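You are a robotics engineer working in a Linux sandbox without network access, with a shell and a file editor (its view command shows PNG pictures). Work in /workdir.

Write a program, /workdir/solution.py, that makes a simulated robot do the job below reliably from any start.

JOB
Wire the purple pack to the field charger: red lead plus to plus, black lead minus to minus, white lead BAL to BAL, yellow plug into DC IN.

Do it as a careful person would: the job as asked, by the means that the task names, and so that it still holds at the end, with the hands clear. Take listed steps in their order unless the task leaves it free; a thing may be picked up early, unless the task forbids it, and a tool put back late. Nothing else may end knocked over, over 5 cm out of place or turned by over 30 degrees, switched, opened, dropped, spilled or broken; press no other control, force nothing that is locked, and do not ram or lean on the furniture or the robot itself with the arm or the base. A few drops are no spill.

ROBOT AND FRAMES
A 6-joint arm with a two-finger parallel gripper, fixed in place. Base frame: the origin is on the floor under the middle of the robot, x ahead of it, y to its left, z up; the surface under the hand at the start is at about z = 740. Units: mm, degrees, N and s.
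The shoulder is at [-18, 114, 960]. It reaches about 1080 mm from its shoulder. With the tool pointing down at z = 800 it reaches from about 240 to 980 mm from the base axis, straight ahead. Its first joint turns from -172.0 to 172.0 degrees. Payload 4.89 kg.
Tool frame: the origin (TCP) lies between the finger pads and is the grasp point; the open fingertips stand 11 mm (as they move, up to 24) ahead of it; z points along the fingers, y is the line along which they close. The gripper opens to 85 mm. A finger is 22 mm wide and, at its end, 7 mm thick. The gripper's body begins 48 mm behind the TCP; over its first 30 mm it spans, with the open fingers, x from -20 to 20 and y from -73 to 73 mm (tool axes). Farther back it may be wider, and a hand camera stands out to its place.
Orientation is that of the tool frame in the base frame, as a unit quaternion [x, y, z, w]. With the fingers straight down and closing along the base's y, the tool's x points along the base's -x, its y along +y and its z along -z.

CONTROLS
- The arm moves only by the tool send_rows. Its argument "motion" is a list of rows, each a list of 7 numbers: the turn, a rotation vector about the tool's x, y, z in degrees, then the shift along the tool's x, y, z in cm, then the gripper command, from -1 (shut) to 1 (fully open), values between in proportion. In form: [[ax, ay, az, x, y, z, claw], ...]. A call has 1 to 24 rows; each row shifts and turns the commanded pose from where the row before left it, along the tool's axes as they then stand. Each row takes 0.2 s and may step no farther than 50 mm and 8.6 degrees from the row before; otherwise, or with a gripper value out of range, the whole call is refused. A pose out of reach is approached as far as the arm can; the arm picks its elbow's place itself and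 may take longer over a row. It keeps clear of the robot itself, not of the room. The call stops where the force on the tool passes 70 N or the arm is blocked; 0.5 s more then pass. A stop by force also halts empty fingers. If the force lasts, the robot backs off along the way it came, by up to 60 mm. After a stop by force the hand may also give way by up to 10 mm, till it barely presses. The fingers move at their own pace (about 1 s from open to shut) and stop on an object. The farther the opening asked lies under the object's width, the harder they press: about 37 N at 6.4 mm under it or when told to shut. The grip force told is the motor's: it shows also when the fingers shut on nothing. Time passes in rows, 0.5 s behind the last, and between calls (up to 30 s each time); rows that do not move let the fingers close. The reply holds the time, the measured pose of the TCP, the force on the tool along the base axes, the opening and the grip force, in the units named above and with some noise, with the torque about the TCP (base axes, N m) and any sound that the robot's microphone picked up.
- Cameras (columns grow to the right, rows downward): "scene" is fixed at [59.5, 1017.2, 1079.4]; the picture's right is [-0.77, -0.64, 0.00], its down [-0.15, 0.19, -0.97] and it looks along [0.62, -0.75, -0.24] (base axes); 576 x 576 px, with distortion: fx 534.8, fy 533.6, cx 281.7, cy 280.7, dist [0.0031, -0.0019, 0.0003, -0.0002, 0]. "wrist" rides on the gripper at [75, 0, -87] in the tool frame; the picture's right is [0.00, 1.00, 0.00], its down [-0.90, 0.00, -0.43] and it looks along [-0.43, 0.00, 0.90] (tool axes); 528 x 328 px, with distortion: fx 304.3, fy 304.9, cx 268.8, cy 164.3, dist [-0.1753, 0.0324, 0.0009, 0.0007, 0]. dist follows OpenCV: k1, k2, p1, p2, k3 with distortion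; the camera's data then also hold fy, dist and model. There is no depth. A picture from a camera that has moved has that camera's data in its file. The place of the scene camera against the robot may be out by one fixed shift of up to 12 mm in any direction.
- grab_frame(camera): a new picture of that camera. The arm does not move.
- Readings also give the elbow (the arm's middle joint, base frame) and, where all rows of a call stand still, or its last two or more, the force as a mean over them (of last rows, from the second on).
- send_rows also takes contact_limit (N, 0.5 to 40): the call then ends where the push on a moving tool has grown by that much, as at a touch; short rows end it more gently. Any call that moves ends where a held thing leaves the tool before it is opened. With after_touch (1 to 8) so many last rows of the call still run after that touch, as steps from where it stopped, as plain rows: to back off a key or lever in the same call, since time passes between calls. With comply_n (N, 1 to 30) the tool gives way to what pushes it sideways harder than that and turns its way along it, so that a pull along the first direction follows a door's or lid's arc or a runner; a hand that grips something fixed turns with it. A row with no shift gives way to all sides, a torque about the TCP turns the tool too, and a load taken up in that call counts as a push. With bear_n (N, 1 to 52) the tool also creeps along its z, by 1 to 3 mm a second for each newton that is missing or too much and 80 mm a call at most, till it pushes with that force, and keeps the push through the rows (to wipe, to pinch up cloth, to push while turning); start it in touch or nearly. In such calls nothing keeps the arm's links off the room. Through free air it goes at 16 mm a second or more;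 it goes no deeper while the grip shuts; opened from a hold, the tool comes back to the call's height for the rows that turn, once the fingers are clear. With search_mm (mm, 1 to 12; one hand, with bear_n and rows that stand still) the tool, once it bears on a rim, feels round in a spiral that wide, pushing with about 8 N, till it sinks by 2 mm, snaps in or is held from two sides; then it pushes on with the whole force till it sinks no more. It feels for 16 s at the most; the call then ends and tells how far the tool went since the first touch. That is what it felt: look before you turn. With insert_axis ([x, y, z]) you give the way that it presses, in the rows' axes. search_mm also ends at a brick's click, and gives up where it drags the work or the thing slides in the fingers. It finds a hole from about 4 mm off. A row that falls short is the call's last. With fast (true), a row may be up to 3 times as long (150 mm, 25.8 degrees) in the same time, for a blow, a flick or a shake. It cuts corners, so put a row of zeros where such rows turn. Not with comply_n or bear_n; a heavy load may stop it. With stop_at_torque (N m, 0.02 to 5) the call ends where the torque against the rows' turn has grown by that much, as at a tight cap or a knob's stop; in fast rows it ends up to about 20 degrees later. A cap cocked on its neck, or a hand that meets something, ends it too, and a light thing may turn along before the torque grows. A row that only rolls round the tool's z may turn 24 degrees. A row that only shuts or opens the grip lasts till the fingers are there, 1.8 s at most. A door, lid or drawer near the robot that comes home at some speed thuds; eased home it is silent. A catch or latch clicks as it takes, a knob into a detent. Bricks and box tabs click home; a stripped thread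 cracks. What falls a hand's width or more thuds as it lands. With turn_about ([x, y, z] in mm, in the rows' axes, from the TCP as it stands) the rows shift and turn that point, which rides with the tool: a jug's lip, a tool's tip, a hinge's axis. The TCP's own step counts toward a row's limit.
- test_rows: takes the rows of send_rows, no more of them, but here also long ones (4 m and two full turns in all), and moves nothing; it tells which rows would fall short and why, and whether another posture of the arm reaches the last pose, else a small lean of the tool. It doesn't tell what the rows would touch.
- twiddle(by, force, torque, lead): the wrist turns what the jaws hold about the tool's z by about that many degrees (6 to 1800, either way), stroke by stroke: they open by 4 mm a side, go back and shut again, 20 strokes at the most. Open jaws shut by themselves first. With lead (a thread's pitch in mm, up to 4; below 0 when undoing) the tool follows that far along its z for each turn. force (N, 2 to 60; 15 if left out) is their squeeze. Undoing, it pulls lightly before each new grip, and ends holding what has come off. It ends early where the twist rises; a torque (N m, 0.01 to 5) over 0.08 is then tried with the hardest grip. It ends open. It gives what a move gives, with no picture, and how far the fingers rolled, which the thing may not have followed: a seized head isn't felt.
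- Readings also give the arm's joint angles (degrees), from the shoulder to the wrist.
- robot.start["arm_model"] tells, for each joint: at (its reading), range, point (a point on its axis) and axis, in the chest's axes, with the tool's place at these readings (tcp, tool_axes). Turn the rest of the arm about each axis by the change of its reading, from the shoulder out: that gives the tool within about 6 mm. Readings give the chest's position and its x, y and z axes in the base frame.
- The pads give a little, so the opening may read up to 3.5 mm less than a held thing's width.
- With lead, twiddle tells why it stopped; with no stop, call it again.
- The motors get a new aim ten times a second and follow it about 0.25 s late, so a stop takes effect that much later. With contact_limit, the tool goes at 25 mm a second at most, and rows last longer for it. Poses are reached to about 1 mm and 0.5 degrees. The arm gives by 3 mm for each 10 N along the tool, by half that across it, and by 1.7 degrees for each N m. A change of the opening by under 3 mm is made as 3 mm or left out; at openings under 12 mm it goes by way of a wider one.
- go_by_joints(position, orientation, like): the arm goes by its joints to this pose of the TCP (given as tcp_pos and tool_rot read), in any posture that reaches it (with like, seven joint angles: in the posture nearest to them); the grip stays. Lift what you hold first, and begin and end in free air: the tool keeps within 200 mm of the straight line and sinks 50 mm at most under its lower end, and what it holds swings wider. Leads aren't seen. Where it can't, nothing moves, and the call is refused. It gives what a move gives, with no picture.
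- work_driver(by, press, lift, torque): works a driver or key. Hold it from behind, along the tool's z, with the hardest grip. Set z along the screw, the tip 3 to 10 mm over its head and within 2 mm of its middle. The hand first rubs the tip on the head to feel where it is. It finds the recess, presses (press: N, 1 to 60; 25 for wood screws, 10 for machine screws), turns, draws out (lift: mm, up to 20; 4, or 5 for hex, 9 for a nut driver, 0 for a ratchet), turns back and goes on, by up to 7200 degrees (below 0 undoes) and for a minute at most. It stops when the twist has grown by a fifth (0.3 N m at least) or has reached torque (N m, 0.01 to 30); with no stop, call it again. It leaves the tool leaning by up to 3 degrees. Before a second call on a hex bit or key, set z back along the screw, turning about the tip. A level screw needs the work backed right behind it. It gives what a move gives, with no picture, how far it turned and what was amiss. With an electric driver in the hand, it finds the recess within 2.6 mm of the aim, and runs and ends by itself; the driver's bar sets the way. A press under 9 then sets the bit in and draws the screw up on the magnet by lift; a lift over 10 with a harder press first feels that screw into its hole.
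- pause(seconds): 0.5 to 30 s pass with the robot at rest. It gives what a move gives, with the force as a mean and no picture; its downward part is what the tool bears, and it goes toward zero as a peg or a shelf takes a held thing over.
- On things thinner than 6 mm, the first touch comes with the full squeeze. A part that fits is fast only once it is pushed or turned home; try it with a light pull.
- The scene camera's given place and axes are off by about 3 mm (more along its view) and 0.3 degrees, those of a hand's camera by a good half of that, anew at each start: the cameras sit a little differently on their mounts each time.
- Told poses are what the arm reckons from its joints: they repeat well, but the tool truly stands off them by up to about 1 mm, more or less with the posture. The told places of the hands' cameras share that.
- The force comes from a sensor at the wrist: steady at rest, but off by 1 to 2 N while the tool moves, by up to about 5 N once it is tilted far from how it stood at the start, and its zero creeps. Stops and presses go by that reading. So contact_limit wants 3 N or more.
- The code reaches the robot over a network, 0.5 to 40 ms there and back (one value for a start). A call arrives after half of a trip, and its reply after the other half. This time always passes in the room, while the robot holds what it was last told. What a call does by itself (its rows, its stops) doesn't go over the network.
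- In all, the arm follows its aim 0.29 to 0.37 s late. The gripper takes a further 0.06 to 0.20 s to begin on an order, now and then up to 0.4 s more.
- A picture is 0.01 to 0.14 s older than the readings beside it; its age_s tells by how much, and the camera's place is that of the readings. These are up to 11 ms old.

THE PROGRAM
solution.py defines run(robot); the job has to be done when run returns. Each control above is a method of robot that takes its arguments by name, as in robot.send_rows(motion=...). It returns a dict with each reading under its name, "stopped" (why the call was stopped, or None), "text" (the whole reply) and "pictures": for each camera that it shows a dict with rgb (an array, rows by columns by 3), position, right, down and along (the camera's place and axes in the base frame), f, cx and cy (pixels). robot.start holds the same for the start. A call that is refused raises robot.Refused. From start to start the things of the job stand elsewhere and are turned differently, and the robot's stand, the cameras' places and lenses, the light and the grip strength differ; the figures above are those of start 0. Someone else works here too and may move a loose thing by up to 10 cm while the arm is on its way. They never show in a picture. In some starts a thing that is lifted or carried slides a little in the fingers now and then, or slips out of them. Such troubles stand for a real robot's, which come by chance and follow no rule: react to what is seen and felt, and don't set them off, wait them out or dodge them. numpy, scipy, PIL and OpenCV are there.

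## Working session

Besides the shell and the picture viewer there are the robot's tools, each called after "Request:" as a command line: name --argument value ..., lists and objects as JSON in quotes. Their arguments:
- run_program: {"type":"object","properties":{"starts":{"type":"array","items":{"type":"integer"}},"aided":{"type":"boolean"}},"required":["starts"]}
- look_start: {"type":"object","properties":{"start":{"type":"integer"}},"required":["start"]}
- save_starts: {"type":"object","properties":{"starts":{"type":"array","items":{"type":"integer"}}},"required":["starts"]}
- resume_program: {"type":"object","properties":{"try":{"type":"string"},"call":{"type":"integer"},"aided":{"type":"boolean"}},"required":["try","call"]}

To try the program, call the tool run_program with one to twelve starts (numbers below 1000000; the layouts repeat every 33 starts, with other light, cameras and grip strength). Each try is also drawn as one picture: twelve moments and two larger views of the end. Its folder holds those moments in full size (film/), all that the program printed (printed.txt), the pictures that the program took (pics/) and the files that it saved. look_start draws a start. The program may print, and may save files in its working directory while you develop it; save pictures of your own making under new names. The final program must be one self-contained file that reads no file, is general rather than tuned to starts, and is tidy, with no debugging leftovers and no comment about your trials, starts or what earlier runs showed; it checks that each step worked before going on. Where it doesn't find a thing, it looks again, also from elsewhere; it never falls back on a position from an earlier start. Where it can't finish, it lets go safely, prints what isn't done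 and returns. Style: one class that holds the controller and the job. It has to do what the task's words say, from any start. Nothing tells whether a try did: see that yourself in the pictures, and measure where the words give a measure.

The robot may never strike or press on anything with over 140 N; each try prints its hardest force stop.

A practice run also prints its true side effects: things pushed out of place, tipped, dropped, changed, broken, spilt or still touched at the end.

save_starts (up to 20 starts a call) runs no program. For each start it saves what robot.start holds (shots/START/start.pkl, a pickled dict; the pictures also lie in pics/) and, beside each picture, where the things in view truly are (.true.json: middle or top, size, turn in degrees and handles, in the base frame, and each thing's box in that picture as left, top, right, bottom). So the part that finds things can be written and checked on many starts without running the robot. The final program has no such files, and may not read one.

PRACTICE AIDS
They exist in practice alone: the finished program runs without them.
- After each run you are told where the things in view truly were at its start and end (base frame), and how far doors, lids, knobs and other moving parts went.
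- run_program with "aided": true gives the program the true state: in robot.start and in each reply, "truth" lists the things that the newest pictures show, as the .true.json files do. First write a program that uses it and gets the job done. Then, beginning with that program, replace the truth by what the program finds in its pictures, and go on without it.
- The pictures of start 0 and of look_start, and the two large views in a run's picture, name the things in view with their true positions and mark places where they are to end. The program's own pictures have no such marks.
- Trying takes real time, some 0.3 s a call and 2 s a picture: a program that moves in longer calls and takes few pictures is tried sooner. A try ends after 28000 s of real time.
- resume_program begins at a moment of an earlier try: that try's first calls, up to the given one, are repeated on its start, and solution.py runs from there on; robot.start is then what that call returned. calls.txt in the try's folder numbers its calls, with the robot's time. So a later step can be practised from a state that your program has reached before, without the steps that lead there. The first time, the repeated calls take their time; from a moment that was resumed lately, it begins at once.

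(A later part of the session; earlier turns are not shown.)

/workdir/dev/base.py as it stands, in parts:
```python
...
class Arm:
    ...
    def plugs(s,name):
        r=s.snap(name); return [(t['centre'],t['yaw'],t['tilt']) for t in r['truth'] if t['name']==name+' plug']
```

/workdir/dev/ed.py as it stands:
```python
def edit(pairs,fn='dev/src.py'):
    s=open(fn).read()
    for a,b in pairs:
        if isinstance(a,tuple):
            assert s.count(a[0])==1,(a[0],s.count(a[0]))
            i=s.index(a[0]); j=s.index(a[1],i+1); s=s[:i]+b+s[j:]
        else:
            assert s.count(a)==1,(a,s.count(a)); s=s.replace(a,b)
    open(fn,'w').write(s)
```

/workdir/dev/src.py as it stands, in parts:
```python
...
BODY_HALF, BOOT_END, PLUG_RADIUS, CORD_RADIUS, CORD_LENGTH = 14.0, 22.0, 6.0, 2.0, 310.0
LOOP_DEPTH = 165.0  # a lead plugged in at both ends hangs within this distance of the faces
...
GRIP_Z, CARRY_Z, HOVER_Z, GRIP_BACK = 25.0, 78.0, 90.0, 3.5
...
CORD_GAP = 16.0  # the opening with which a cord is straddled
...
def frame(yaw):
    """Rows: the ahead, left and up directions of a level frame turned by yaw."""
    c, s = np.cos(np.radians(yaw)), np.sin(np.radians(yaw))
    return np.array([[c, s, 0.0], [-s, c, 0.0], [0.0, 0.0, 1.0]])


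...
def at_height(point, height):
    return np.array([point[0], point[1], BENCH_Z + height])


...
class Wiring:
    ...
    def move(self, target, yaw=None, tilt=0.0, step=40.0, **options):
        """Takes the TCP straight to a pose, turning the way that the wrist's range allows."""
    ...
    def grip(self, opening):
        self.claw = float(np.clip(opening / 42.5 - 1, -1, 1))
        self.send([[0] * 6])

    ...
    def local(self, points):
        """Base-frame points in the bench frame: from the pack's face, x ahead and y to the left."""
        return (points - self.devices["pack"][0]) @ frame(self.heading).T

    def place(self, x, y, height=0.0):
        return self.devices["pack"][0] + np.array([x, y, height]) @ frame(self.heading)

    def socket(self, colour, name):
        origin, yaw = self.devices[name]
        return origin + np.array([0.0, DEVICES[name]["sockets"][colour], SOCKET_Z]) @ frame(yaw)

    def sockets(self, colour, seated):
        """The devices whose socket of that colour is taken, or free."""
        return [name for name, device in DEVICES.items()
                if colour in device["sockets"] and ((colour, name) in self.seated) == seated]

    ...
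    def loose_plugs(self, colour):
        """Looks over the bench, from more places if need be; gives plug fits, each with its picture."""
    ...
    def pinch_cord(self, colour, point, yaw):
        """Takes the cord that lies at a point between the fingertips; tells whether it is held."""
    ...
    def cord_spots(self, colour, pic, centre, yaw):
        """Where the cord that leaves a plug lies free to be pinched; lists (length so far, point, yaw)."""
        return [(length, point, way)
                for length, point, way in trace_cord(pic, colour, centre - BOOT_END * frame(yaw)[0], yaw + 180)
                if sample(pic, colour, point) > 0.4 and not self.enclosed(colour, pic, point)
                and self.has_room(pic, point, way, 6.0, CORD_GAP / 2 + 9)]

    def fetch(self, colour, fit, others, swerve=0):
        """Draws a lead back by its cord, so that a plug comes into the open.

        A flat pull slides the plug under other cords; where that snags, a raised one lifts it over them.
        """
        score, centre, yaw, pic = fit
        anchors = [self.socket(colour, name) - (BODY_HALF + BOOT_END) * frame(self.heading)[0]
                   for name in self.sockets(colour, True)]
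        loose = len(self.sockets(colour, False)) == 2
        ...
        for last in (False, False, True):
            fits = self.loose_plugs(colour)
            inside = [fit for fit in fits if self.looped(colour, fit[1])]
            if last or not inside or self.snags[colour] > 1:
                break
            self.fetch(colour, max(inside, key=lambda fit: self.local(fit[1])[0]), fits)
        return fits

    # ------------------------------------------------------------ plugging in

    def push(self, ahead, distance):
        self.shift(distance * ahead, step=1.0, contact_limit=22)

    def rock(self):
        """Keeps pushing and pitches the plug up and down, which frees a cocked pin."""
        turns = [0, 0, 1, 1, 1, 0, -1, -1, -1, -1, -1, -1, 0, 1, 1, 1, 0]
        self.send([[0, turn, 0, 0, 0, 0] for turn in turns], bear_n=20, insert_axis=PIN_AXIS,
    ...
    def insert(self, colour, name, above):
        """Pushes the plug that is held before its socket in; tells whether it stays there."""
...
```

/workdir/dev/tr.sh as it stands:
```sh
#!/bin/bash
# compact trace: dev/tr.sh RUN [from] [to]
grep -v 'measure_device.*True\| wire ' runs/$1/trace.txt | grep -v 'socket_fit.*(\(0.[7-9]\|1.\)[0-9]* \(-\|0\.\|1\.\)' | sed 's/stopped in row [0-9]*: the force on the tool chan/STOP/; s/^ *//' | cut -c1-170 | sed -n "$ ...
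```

```bash
cd /workdir; dev/tr.sh 029_start93 1 14 | grep -v 'push\|press\|socket_fit' | cut -c1-135
```

```text
{('black', 'charger'), ('black', 'pack'), ('red', 'charger'), ('red', 'pack')}
#10-13 p3 t784 loose_plugs white -> ((1.07 <-135,78,6> 4.9) (1.04 <-203,204,6> 24.1)) 
#13-20 p4 t796 pinch_cord white -> True 
#22 fetch [-291.2, 73.7, 27.8] F [0, -1, 0] w 3.2 STOP
#13-23 p4 t800 fetch white -> None w 16.5
#23-27 p5 t805 loose_plugs white -> ((1.06 <-202,203,6> 21.5) (1.00 <-157,88,6> 8.1)) 
#27-34 p6 t816 pinch_cord white -> True 
#27-38 p6 t828 fetch white -> None w 16.5
#38-42 p7 t832 loose_plugs white -> ((1.05 <-203,203,6> 13.6) (1.05 <-210,108,6> 11.1)) 
#42-45 p8 t836 approach white -> (1.07 <-209,109,6> 10.4) err 2.1 -0.1 0 z746 tilt90 clutter 0.00
#45-49 p8 t844 pick white -> 18.8 w 17.1 back 3.5
#54-61 p9 t871 insert white pack -> True 
```

```bash
cd /workdir; python3 - <<'E'
import sys; sys.path.insert(0,'dev')
from ed import *
edit([
(('    def fetch(self, colour, fit, others, swerve=0):','    # ------------------------------------------------------------ plugging in'),
'''    def anchors(self, colour):
        """Where the cord leaves each seated plug of a colour."""
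        return [self.socket(colour, name) - (BODY_HALF + BOOT_END) * frame(self.heading)[0]
                for name in self.sockets(colour, True)]

    def handholds(self, colour, fit, others):
        """Free spots on a plug's cord, traced from that plug or else from the lead's other end."""
        _, centre, yaw, pic = fit
        spots = [spot for spot in self.cord_spots(colour, pic, centre, yaw) if 25 <= spot[0] <= CORD_LENGTH - 100]
        if spots:
            return spots
        ends = [(other[3], *other[1:3]) for other in others if np.linalg.norm(other[1] - centre) > 18]
        ends += [(pic, anchor + BOOT_END * frame(self.heading)[0], self.heading) for anchor in self.anchors(colour)]
        return [(CORD_LENGTH - length, point, way) for end in ends
                for length, point, way in self.cord_spots(colour, *end) if 100 <= length <= CORD_LENGTH - 25]

    def drag(self, target, raised):
        """Draws the pinched cord to a target and lets it go on the bench; tells whether it came all the way."""
        height = GRIP_Z + (30.0 if raised else 3.0)
        self.move(at_height(self.position, height), step=3.0, contact_limit=7)
        came = self.move(at_height(target, height), step=3.0, contact_limit=4)
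        if raised:
            self.move(at_height(self.position, GRIP_Z + 3), step=3.0, contact_limit=4)
        self.grip(CORD_GAP)
        return came

    def fetch(self, colour, fit, others, swerve=0):
        """Draws a lead back by its cord, so that a plug comes into the open; tells whether it was tried.

        A flat pull slides the plug under other cords; where that snags, a raised one lifts it over them.
        """
        score, centre = fit[:2]
        spots = self.handholds(colour, fit, others)
        if not spots:
            return False
        looped, raised = self.looped(colour, centre), self.snags[colour] % 2 == 1
        whole = looped and not self.anchors(colour)
        best_length = CORD_LENGTH / 2 if whole and not raised else 35.0
        length, point, way = min(spots, key=lambda spot: abs(spot[0] - best_length))
        if self.pinch_cord(colour, point, way):
            x, y, _ = self.local(self.position)
            back = np.clip(self.local(centre)[0] + LOOP_DEPTH + 45, 50, 170) if looped else 50.0
            middle = self.local(self.devices["charger"][0])[1] / 2
            aside = np.clip(middle - y, -0.5 * back, 0.5 * back) if whole else swerve * 0.6 * back
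            target = self.place(max(x - back, -400.0), y + aside)
            for anchor in self.anchors(colour):
                out = at_height(target, 0.0) - at_height(anchor, 0.0)
                slack = CORD_LENGTH - length - 35 if score > 0.65 else np.linalg.norm(point - anchor) + 25
                target = anchor + out * min(1.0, slack / np.linalg.norm(out))
            if not self.drag(target, raised):
                self.snags[colour] += 1
        return True

    def clear(self, colour):
        """Draws a lead out from where the loops of the leads before it hang; gives its plugs."""
        fits = self.loose_plugs(colour)
        for _ in range(2):
            inside = [fit for fit in fits if self.looped(colour, fit[1])]
            if not inside or self.snags[colour] > 1:
                break
            if not self.fetch(colour, max(inside, key=lambda fit: self.local(fit[1])[0]), fits):
                break
            fits = self.loose_plugs(colour)
        return fits

'''),
])
E
awk 'length>120' dev/src.py; python3 -m pyflakes dev/src.py 2>&1 | head; grep -n hemmed dev/src.py; cp dev/src.py solution.py; cp dev/src.py dev/final_v4.py; python3 -c "import solution"; sed -n '/def plug_one/,/def wire_all/p' solution.py
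```

```text
python3.13: No module named pyflakes
    def plug_one(self, colour, swerve):
        """One round for a lead: plugs in an end, or else brings one to where it can be gripped."""
        self.idle += 1
        fits = self.clear(colour)
        if not fits:
            return
        fit, name = min(self.choose(colour, fits), key=lambda pair: self.grip_place(colour, pair[0]) != GRIP_BACK)
        close = self.approach(colour, *fit[1:3])
        if close is None:
            self.doubted.append(fit[1])
            if self.idle > 2 or fit[0] < 0.72 and (self.looped(colour, fit[1]) or self.cramped(*fit[1:3])):
                self.fetch(colour, fit, fits, swerve)
            return
        back = self.grip_place(colour, close)
        above = None if back is None else self.pick(colour, close, back)
        if above is None:
            self.fetch(colour, (*close[:3], fit[3]), fits, swerve)
        elif back != GRIP_BACK:
            self.lay_down(colour, close, GRIP_Z + 7)
        else:
            ahead, ready, _ = self.way_in(colour, name, above)
            if self.carry(colour, ready - 8 * ahead, self.devices[name][1]) and self.insert(colour, name, above):
                self.grip(jaw_gap(colour))
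            else:
                self.lay_down(colour, close)
            self.inspect(name)

    def wire(self, colour):
        """Plugs in every end of one colour; tells whether all are home."""
        self.doubted, self.missed = [], []
        for attempt in range(ATTEMPTS):
            free = self.sockets(colour, False)
            ajar = [name for name in free if (colour, name) in self.ajar]
            if ajar:
                self.reseat(colour, ajar[0])
            elif free:
                self.plug_one(colour, (0, 0, 1, -1)[attempt % 4])
        return not self.sockets(colour, False)

    def wire_all(self):
```

Request:
run_program --starts '[82532,85833,89167,92501,95835,99169,102503,105837,109171,112505,115839]'

```text
start 82532: the program ran to its end; ended at 481 s after 282 calls; force stops 0; side effects: none; picture: runs/030_start82532/film.png
truly, at the start (base frame, mm): white lead middle [571.0, 93.0, 742.0]; white plug middle [678.0, 76.0, 746.0], turned -128.0 degrees; white plug middle [615.0, -6.0, 746.0], turned -128.0 degrees; red lead middle [633.0, -112.0, 742.0]; red plug middle [729.0, -55.0, 746.0], turned -87.0 degrees; red plug middle [735.0, -159.0, 746.0], turned -87.0 degrees; black lead middle [584.0, -121.0, 744.0]; black plug middle [693.0, -124.0, 746.0], turned -119.0 degrees; black plug middle [653.0, -209.0, 746.0], turned -115.0 degrees; yellow supply lead middle [668.0, 183.0, 743.0]; yellow plug middle [711.0, 130.0, 746.0], turned -84.0 degrees; grey scrap tray middle [703.0, 345.0, 751.0], turned -90.0 degrees; white spinner cone middle [598.0, 460.0, 764.0], turned -90.0 degrees
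truly, at the end (base frame, mm): white lead middle [697.0, -128.0, 759.0]; white plug middle [785.0, -40.0, 772.0], turned -90.0 degrees; white plug middle [785.0, -217.0, 772.0], turned -90.0 degrees; red lead middle [696.0, -48.0, 756.0]; red plug middle [788.0, 40.0, 772.0], turned -89.0 degrees; red plug middle [789.0, -133.0, 772.0], turned -90.0 degrees; black lead middle [696.0, -89.0, 758.0]; black plug middle [788.0, 0.0, 772.0], turned -90.0 degrees; black plug middle [789.0, -175.0, 772.0], turned -90.0 degrees; yellow supply lead middle [700.0, 144.0, 750.0]; yellow plug middle [785.0, 80.0, 772.0], turned -90.0 degrees; purple hard-case pack middle [822.0, -175.0, 767.0], turned -90.0 degrees; green receiver battery middle [708.0, -500.0, 755.0], turned -6.0 degrees
All seven plugs are home.

start 85833: the program ran to its end; ended at 375 s after 216 calls; force stops 0; side effects: none; picture: runs/030_start85833/film.png
truly, at the start (base frame, mm): white lead middle [553.0, 494.0, 742.0]; white plug middle [650.0, 544.0, 746.0], turned -91.0 degrees; white plug middle [648.0, 440.0, 746.0], turned -91.0 degrees; red lead middle [484.0, 382.0, 743.0]; red plug middle [565.0, 458.0, 747.0], turned -74.0 degrees; red plug middle [595.0, 359.0, 746.0], turned -74.0 degrees; black lead middle [522.0, 267.0, 742.0]; black plug middle [631.0, 290.0, 746.0], turned -106.0 degrees; black plug middle [603.0, 190.0, 746.0], turned -106.0 degrees; yellow supply lead middle [573.0, 690.0, 743.0]; yellow plug middle [625.0, 646.0, 746.0], turned -87.0 degrees; green receiver battery middle [608.0, 0.0, 755.0], turned -6.0 degrees; orange receiver middle [508.0, 0.0, 748.0], turned -170.0 degrees; black servo middle [558.0, -90.0, 762.0], turned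 84.0 degrees; black servo middle [488.0, -90.0, 762.0], turned -82.0 degrees; black servo middle [628.0, -90.0, 762.0], turned -95.0 degrees
truly, at the end (base frame, mm): white lead middle [596.0, 371.0, 759.0]; white plug middle [684.0, 460.0, 772.0], turned -90.0 degrees; white plug middle [685.0, 283.0, 772.0], turned -90.0 degrees; red lead middle [596.0, 453.0, 756.0]; red plug middle [688.0, 540.0, 772.0], turned -90.0 degrees; red plug middle [689.0, 367.0, 772.0], turned -90.0 degrees; black lead middle [596.0, 412.0, 757.0]; black plug middle [688.0, 500.0, 772.0], turned -90.0 degrees; black plug middle [689.0, 325.0, 772.0], turned -90.0 degrees; yellow supply lead middle [599.0, 642.0, 750.0]; yellow plug middle [685.0, 580.0, 772.0], turned -90.0 degrees; purple hard-case pack middle [722.0, 325.0, 767.0], turned -90.0 degrees; green receiver battery middle [608.0, 0.0, 755.0], turned -6.0 degrees; orange receiver middle [508.0, 0.0, 748.0], turned -170.0 degrees
All seven plugs are home.

start 89167: the program ran to its end; ended at 384 s after 218 calls; force stops 0; side effects: none; picture: runs/030_start89167/film.png
truly, at the start (base frame, mm): white lead middle [477.0, 560.0, 742.0]; white plug middle [582.0, 590.0, 746.0], turned -102.0 degrees; white plug middle [559.0, 488.0, 746.0], turned -102.0 degrees; red lead middle [487.0, 441.0, 742.0]; red plug middle [598.0, 423.0, 746.0], turned -127.0 degrees; red plug middle [536.0, 339.0, 746.0], turned -127.0 degrees; black lead middle [554.0, 197.0, 742.0]; black plug middle [622.0, 286.0, 746.0], turned -65.0 degrees; black plug middle [666.0, 192.0, 746.0], turned -65.0 degrees; yellow supply lead middle [560.0, 702.0, 743.0]; yellow plug middle [589.0, 666.0, 746.0], turned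 -84.0 degrees; black servo middle [488.0, -90.0, 762.0], turned -82.0 degrees; black servo middle [558.0, -90.0, 762.0], turned 84.0 degrees; orange receiver middle [508.0, 0.0, 748.0], turned -170.0 degrees; black servo middle [628.0, -90.0, 762.0], turned -95.0 degrees; red switch unit middle [398.0, -100.0, 752.0], turned -78.0 degrees
truly, at the end (base frame, mm): white lead middle [596.0, 371.0, 759.0]; white plug middle [684.0, 460.0, 772.0], turned -90.0 degrees; white plug middle [685.0, 283.0, 772.0], turned -90.0 degrees; red lead middle [596.0, 454.0, 756.0]; red plug middle [688.0, 540.0, 772.0], turned -90.0 degrees; red plug middle [688.0, 367.0, 772.0], turned -90.0 degrees; black lead middle [596.0, 412.0, 757.0]; black plug middle [688.0, 500.0, 772.0], turned -90.0 degrees; black plug middle [689.0, 325.0, 772.0], turned -90.0 degrees; yellow supply lead middle [600.0, 639.0, 750.0]; yellow plug middle [685.0, 580.0, 772.0], turned -90.0 degrees; purple hard-case pack middle [722.0, 325.0, 767.0], turned -90.0 degrees; green receiver battery middle [608.0, 0.0, 755.0], turned -6.0 degrees; orange receiver middle [508.0, 0.0, 748.0], turned -170.0 degrees
All seven plugs are home.

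start 92501: the program ran to its end; ended at 427 s after 246 calls; force stops 0; side effects: none; picture: runs/030_start92501/film.png
truly, at the start (base frame, mm): white lead middle [469.0, 423.0, 744.0]; white plug middle [548.0, 498.0, 746.0], turned -73.0 degrees; white plug middle [575.0, 400.0, 746.0], turned -75.0 degrees; red lead middle [493.0, 418.0, 742.0]; red plug middle [599.0, 455.0, 746.0], turned -99.0 degrees; red plug middle [583.0, 350.0, 746.0], turned -98.0 degrees; black lead middle [522.0, 232.0, 742.0]; black plug middle [611.0, 299.0, 746.0], turned -80.0 degrees; black plug middle [629.0, 197.0, 746.0], turned -80.0 degrees; yellow supply lead middle [554.0, 715.0, 743.0]; yellow plug middle [568.0, 687.0, 746.0], turned -87.0 degrees; black servo middle [558.0, -90.0, 762.0], turned 84.0 degrees; green receiver battery middle [608.0, 0.0, 755.0], turned -6.0 degrees; black servo middle [628.0, -90.0, 762.0], turned -95.0 degrees; black servo middle [488.0, -90.0, 762.0], turned -82.0 degrees; orange receiver middle [508.0, 0.0, 748.0], turned -170.0 degrees
truly, at the end (base frame, mm): white lead middle [596.0, 372.0, 759.0]; white plug middle [684.0, 460.0, 772.0], turned -90.0 degrees; white plug middle [685.0, 283.0, 772.0], turned -91.0 degrees; red lead middle [596.0, 453.0, 756.0]; red plug middle [688.0, 540.0, 772.0], turned -90.0 degrees; red plug middle [689.0, 367.0, 772.0], turned -90.0 degrees; black lead middle [597.0, 412.0, 758.0]; black plug middle [688.0, 500.0, 772.0], turned -90.0 degrees; black plug middle [689.0, 325.0, 772.0], turned -90.0 degrees; yellow supply lead middle [601.0, 635.0, 750.0]; yellow plug middle [685.0, 580.0, 772.0], turned -91.0 degrees; purple hard-case pack middle [722.0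, 325.0, 767.0], turned -90.0 degrees; green receiver battery middle [608.0, 0.0, 755.0], turned -6.0 degrees; orange receiver middle [508.0, 0.0, 748.0], turned -170.0 degrees
All seven plugs are home.

start 95835: the program ran to its end; ended at 392 s after 225 calls; force stops 0; side effects: none; picture: runs/030_start95835/film.png
truly, at the start (base frame, mm): white lead middle [510.0, 520.0, 743.0]; white plug middle [570.0, 611.0, 746.0], turned -62.0 degrees; white plug middle [617.0, 522.0, 747.0], turned -59.0 degrees; red lead middle [556.0, 459.0, 744.0]; red plug middle [667.0, 446.0, 746.0], turned -124.0 degrees; red plug middle [609.0, 360.0, 746.0], turned -124.0 degrees; black lead middle [609.0, 245.0, 742.0]; black plug middle [697.0, 314.0, 746.0], turned -80.0 degrees; black plug middle [715.0, 212.0, 746.0], turned -80.0 degrees; yellow supply lead middle [608.0, 704.0, 743.0]; yellow plug middle [633.0, 659.0, 746.0], turned -93.0 degrees
truly, at the end (base frame, mm): white lead middle [646.0, 371.0, 759.0]; white plug middle [735.0, 460.0, 772.0], turned -90.0 degrees; white plug middle [735.0, 283.0, 772.0], turned -90.0 degrees; red lead middle [646.0, 453.0, 756.0]; red plug middle [738.0, 540.0, 772.0], turned -90.0 degrees; red plug middle [739.0, 367.0, 772.0], turned -90.0 degrees; black lead middle [647.0, 412.0, 757.0]; black plug middle [738.0, 500.0, 772.0], turned -90.0 degrees; black plug middle [739.0, 325.0, 772.0], turned -90.0 degrees; yellow supply lead middle [650.0, 636.0, 750.0]; yellow plug middle [735.0, 580.0, 772.0], turned -90.0 degrees; purple hard-case pack middle [772.0, 325.0, 767.0], turned -90.0 degrees; green receiver battery middle [658.0, 0.0, 755.0], turned -6.0 degrees; orange receiver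 middle [558.0, 0.0, 748.0], turned -170.0 degrees
All seven plugs are home.

start 99169: the program ran to its end; ended at 380 s after 215 calls; force stops 0; side effects: none; picture: runs/030_start99169/film.png
truly, at the start (base frame, mm): white lead middle [578.0, 326.0, 744.0]; white plug middle [624.0, 427.0, 746.0], turned -58.0 degrees; white plug middle [704.0, 293.0, 746.0], turned -87.0 degrees; red lead middle [588.0, 330.0, 742.0]; red plug middle [700.0, 352.0, 746.0], turned -105.0 degrees; red plug middle [668.0, 253.0, 746.0], turned -107.0 degrees; black lead middle [652.0, 85.0, 742.0]; black plug middle [715.0, 178.0, 746.0], turned -61.0 degrees; black plug middle [764.0, 87.0, 746.0], turned -61.0 degrees; yellow supply lead middle [675.0, 604.0, 743.0]; yellow plug middle [729.0, 575.0, 746.0], turned -97.0 degrees
truly, at the end (base frame, mm): white lead middle [696.0, 272.0, 759.0]; white plug middle [785.0, 360.0, 772.0], turned -90.0 degrees; white plug middle [785.0, 184.0, 772.0], turned -90.0 degrees; red lead middle [696.0, 352.0, 756.0]; red plug middle [788.0, 440.0, 772.0], turned -90.0 degrees; red plug middle [789.0, 267.0, 772.0], turned -90.0 degrees; black lead middle [696.0, 312.0, 757.0]; black plug middle [788.0, 400.0, 772.0], turned -90.0 degrees; black plug middle [789.0, 225.0, 772.0], turned -90.0 degrees; yellow supply lead middle [700.0, 531.0, 751.0]; yellow plug middle [785.0, 480.0, 772.0], turned -90.0 degrees; purple hard-case pack middle [822.0, 225.0, 767.0], turned -90.0 degrees; green receiver battery middle [708.0, -100.0, 755.0], turned -6.0 degrees; orange receiver middle [608.0, -100.0, 748.0], turned -170.0 degrees
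All seven plugs are home.

start 102503: the program ran to its end; ended at 409 s after 234 calls; force stops 0; side effects: none; picture: runs/030_start102503/film.png
truly, at the start (base frame, mm): white lead middle [524.0, 460.0, 742.0]; white plug middle [626.0, 499.0, 746.0], turned -97.0 degrees; white plug middle [612.0, 396.0, 746.0], turned -97.0 degrees; red lead middle [481.0, 356.0, 744.0]; red plug middle [561.0, 436.0, 746.0], turned -70.0 degrees; red plug middle [588.0, 346.0, 746.0], turned -67.0 degrees; black lead middle [522.0, 247.0, 742.0]; black plug middle [626.0, 289.0, 746.0], turned -95.0 degrees; black plug middle [616.0, 185.0, 746.0], turned -95.0 degrees; yellow supply lead middle [576.0, 710.0, 743.0]; yellow plug middle [630.0, 696.0, 746.0], turned -89.0 degrees; purple hard-case pack middle [722.0, 325.0, 767.0], turned -90.0 degrees; orange receiver middle [508.0, 0.0, 748.0], turned -170.0 degrees; green receiver battery middle [608.0, 0.0, 755.0], turned -6.0 degrees; yellow battery keeper middle [403.0, -5.0, 744.0], turned -96.0 degrees; black servo middle [488.0, -90.0, 762.0], turned -82.0 degrees
truly, at the end (base frame, mm): white lead middle [596.0, 371.0, 758.0]; white plug middle [684.0, 460.0, 771.0], turned -90.0 degrees; white plug middle [685.0, 283.0, 772.0], turned -90.0 degrees; red lead middle [596.0, 453.0, 756.0]; red plug middle [688.0, 540.0, 772.0], turned -90.0 degrees; red plug middle [689.0, 367.0, 772.0], turned -90.0 degrees; black lead middle [597.0, 413.0, 757.0]; black plug middle [688.0, 500.0, 772.0], turned -90.0 degrees; black plug middle [689.0, 325.0, 772.0], turned -90.0 degrees; yellow supply lead middle [600.0, 631.0, 750.0]; yellow plug middle [685.0, 580.0, 772.0], turned -90.0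 degrees; purple hard-case pack middle [722.0, 325.0, 767.0], turned -90.0 degrees; green receiver battery middle [608.0, 0.0, 755.0], turned -6.0 degrees; orange receiver middle [508.0, 0.0, 748.0], turned -170.0 degrees
All seven plugs are home.

start 105837: the program ran to its end; ended at 366 s after 216 calls; force stops 0; side effects: none; picture: runs/030_start105837/film.png
truly, at the start (base frame, mm): white lead middle [500.0, 461.0, 744.0]; white plug middle [599.0, 503.0, 746.0], turned -95.0 degrees; white plug middle [590.0, 400.0, 746.0], turned -95.0 degrees; red lead middle [557.0, 401.0, 742.0]; red plug middle [648.0, 466.0, 746.0], turned -82.0 degrees; red plug middle [663.0, 363.0, 746.0], turned -82.0 degrees; black lead middle [541.0, 251.0, 742.0]; black plug middle [643.0, 297.0, 746.0], turned -94.0 degrees; black plug middle [637.0, 193.0, 746.0], turned -94.0 degrees; yellow supply lead middle [630.0, 684.0, 743.0]; yellow plug middle [692.0, 644.0, 746.0], turned -84.0 degrees; green receiver battery middle [658.0, 0.0, 755.0], turned -6.0 degrees; orange receiver middle [558.0, 0.0, 748.0], turned -170.0 degrees; black servo middle [608.0, -90.0, 762.0], turned 84.0 degrees; black servo middle [678.0, -90.0, 762.0], turned -95.0 degrees; black servo middle [538.0, -90.0, 762.0], turned -82.0 degrees
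truly, at the end (base frame, mm): white lead middle [646.0, 371.0, 759.0]; white plug middle [734.0, 460.0, 772.0], turned -90.0 degrees; white plug middle [735.0, 283.0, 772.0], turned -90.0 degrees; red lead middle [646.0, 453.0, 756.0]; red plug middle [738.0, 540.0, 772.0], turned -89.0 degrees; red plug middle [739.0, 367.0, 772.0], turned -90.0 degrees; black lead middle [646.0, 413.0, 757.0]; black plug middle [738.0, 500.0, 772.0], turned -90.0 degrees; black plug middle [739.0, 325.0, 772.0], turned -90.0 degrees; yellow supply lead middle [649.0, 644.0, 750.0]; yellow plug middle [735.0, 580.0, 772.0], turned -90.0 degrees; purple hard-case pack middle [772.0, 325.0, 767.0], turned -90.0 degrees; green receiver battery middle [658.0, 0.0, 755.0], turned -6.0 degrees; orange receiver middle [558.0, 0.0, 748.0], turned -170.0 degrees
All seven plugs are home.

start 109171: the program ran to its end; ended at 388 s after 227 calls; force stops 0; side effects: none; picture: runs/030_start109171/film.png
truly, at the start (base frame, mm): white lead middle [542.0, 518.0, 742.0]; white plug middle [618.0, 597.0, 746.0], turned -72.0 degrees; white plug middle [649.0, 498.0, 746.0], turned -72.0 degrees; red lead middle [561.0, 333.0, 744.0]; red plug middle [672.0, 348.0, 746.0], turned -110.0 degrees; red plug middle [637.0, 250.0, 746.0], turned -109.0 degrees; black lead middle [582.0, 266.0, 742.0]; black plug middle [690.0, 295.0, 746.0], turned -102.0 degrees; black plug middle [668.0, 194.0, 746.0], turned -102.0 degrees; yellow supply lead middle [614.0, 702.0, 743.0]; yellow plug middle [649.0, 668.0, 746.0], turned -89.0 degrees; orange receiver middle [558.0, 0.0, 748.0], turned -170.0 degrees; purple hard-case pack middle [772.0, 325.0, 767.0], turned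 -90.0 degrees; yellow battery keeper middle [453.0, -5.0, 744.0], turned -96.0 degrees; green receiver battery middle [658.0, 0.0, 755.0], turned -6.0 degrees; black servo middle [538.0, -90.0, 762.0], turned -82.0 degrees
truly, at the end (base frame, mm): white lead middle [647.0, 371.0, 759.0]; white plug middle [735.0, 460.0, 772.0], turned -90.0 degrees; white plug middle [735.0, 283.0, 772.0], turned -90.0 degrees; red lead middle [646.0, 454.0, 756.0]; red plug middle [738.0, 540.0, 772.0], turned -90.0 degrees; red plug middle [739.0, 367.0, 772.0], turned -90.0 degrees; black lead middle [647.0, 412.0, 757.0]; black plug middle [738.0, 500.0, 772.0], turned -90.0 degrees; black plug middle [739.0, 325.0, 772.0], turned -90.0 degrees; yellow supply lead middle [650.0, 634.0, 750.0]; yellow plug middle [735.0, 580.0, 772.0], turned -90.0 degrees; purple hard-case pack middle [772.0, 325.0, 767.0], turned -90.0 degrees; green receiver battery middle [658.0, 0.0, 755.0], turned -6.0 degrees; orange receiver middle [558.0, 0.0, 748.0], turned -170.0 degrees
All seven plugs are home.

start 112505: the program ran to its end; ended at 375 s after 224 calls; force stops 0; side effects: none; picture: runs/030_start112505/film.png
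truly, at the start (base frame, mm): white lead middle [445.0, 553.0, 742.0]; white plug middle [540.0, 605.0, 746.0], turned -90.0 degrees; white plug middle [541.0, 501.0, 746.0], turned -90.0 degrees; red lead middle [502.0, 360.0, 742.0]; red plug middle [566.0, 452.0, 746.0], turned -62.0 degrees; red plug middle [615.0, 360.0, 746.0], turned -62.0 degrees; black lead middle [533.0, 179.0, 742.0]; black plug middle [595.0, 272.0, 746.0], turned -62.0 degrees; black plug middle [645.0, 181.0, 746.0], turned -62.0 degrees; yellow supply lead middle [563.0, 688.0, 743.0]; yellow plug middle [599.0, 640.0, 746.0], turned -83.0 degrees; orange receiver middle [508.0, 0.0, 748.0], turned -170.0 degrees; purple hard-case pack middle [722.0, 325.0, 767.0], turned -90.0 degrees; yellow battery keeper middle [403.0, -5.0, 744.0], turned -96.0 degrees; green receiver battery middle [608.0, 0.0, 755.0], turned -6.0 degrees; black servo middle [488.0, -90.0, 762.0], turned -82.0 degrees
truly, at the end (base frame, mm): white lead middle [596.0, 372.0, 759.0]; white plug middle [684.0, 460.0, 772.0], turned -90.0 degrees; white plug middle [685.0, 283.0, 772.0], turned -90.0 degrees; red lead middle [596.0, 453.0, 756.0]; red plug middle [688.0, 540.0, 772.0], turned -90.0 degrees; red plug middle [689.0, 367.0, 772.0], turned -90.0 degrees; black lead middle [597.0, 412.0, 757.0]; black plug middle [688.0, 500.0, 772.0], turned -90.0 degrees; black plug middle [689.0, 325.0, 772.0], turned -90.0 degrees; yellow supply lead middle [600.0, 643.0, 750.0]; yellow plug middle [685.0, 580.0, 772.0], turned -91.0 degrees; purple hard-case pack middle [722.0, 325.0, 767.0], turned -90.0 degrees; green receiver battery middle [608.0, 0.0, 755.0], turned -6.0 degrees; orange receiver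 middle [508.0, 0.0, 748.0], turned -170.0 degrees
All seven plugs are home.

start 115839: the program ran to its end; ended at 371 s after 215 calls; force stops 0; side effects: none; picture: runs/030_start115839/film.png
truly, at the start (base frame, mm): white lead middle [505.0, 497.0, 742.0]; white plug middle [611.0, 522.0, 746.0], turned -105.0 degrees; white plug middle [584.0, 422.0, 746.0], turned -105.0 degrees; red lead middle [513.0, 288.0, 742.0]; red plug middle [596.0, 364.0, 746.0], turned -75.0 degrees; red plug middle [623.0, 263.0, 746.0], turned -75.0 degrees; black lead middle [630.0, 152.0, 742.0]; black plug middle [704.0, 236.0, 746.0], turned -69.0 degrees; black plug middle [741.0, 138.0, 746.0], turned -69.0 degrees; yellow supply lead middle [618.0, 717.0, 743.0]; yellow plug middle [658.0, 692.0, 746.0], turned -94.0 degrees; orange receiver middle [558.0, 0.0, 748.0], turned -170.0 degrees; green receiver battery middle [658.0, 0.0, 755.0], turned -6.0 degrees; black servo middle [538.0, -90.0, 762.0], turned -82.0 degrees; black servo middle [608.0, -90.0, 762.0], turned 84.0 degrees; yellow battery keeper middle [453.0, -5.0, 744.0], turned -96.0 degrees
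truly, at the end (base frame, mm): white lead middle [646.0, 371.0, 759.0]; white plug middle [735.0, 460.0, 772.0], turned -90.0 degrees; white plug middle [735.0, 282.0, 772.0], turned -90.0 degrees; red lead middle [646.0, 453.0, 756.0]; red plug middle [738.0, 540.0, 772.0], turned -90.0 degrees; red plug middle [739.0, 367.0, 772.0], turned -90.0 degrees; black lead middle [647.0, 412.0, 758.0]; black plug middle [738.0, 500.0, 772.0], turned -90.0 degrees; black plug middle [739.0, 325.0, 772.0], turned -90.0 degrees; yellow supply lead middle [650.0, 631.0, 750.0]; yellow plug middle [735.0, 580.0, 772.0], turned -90.0 degrees; purple hard-case pack middle [772.0, 325.0, 767.0], turned -90.0 degrees; green receiver battery middle [658.0, 0.0, 755.0], turned -6.0 degrees; orange receiver middle [558.0, 0.0, 748.0], turned -170.0 degrees
All seven plugs are home.
```

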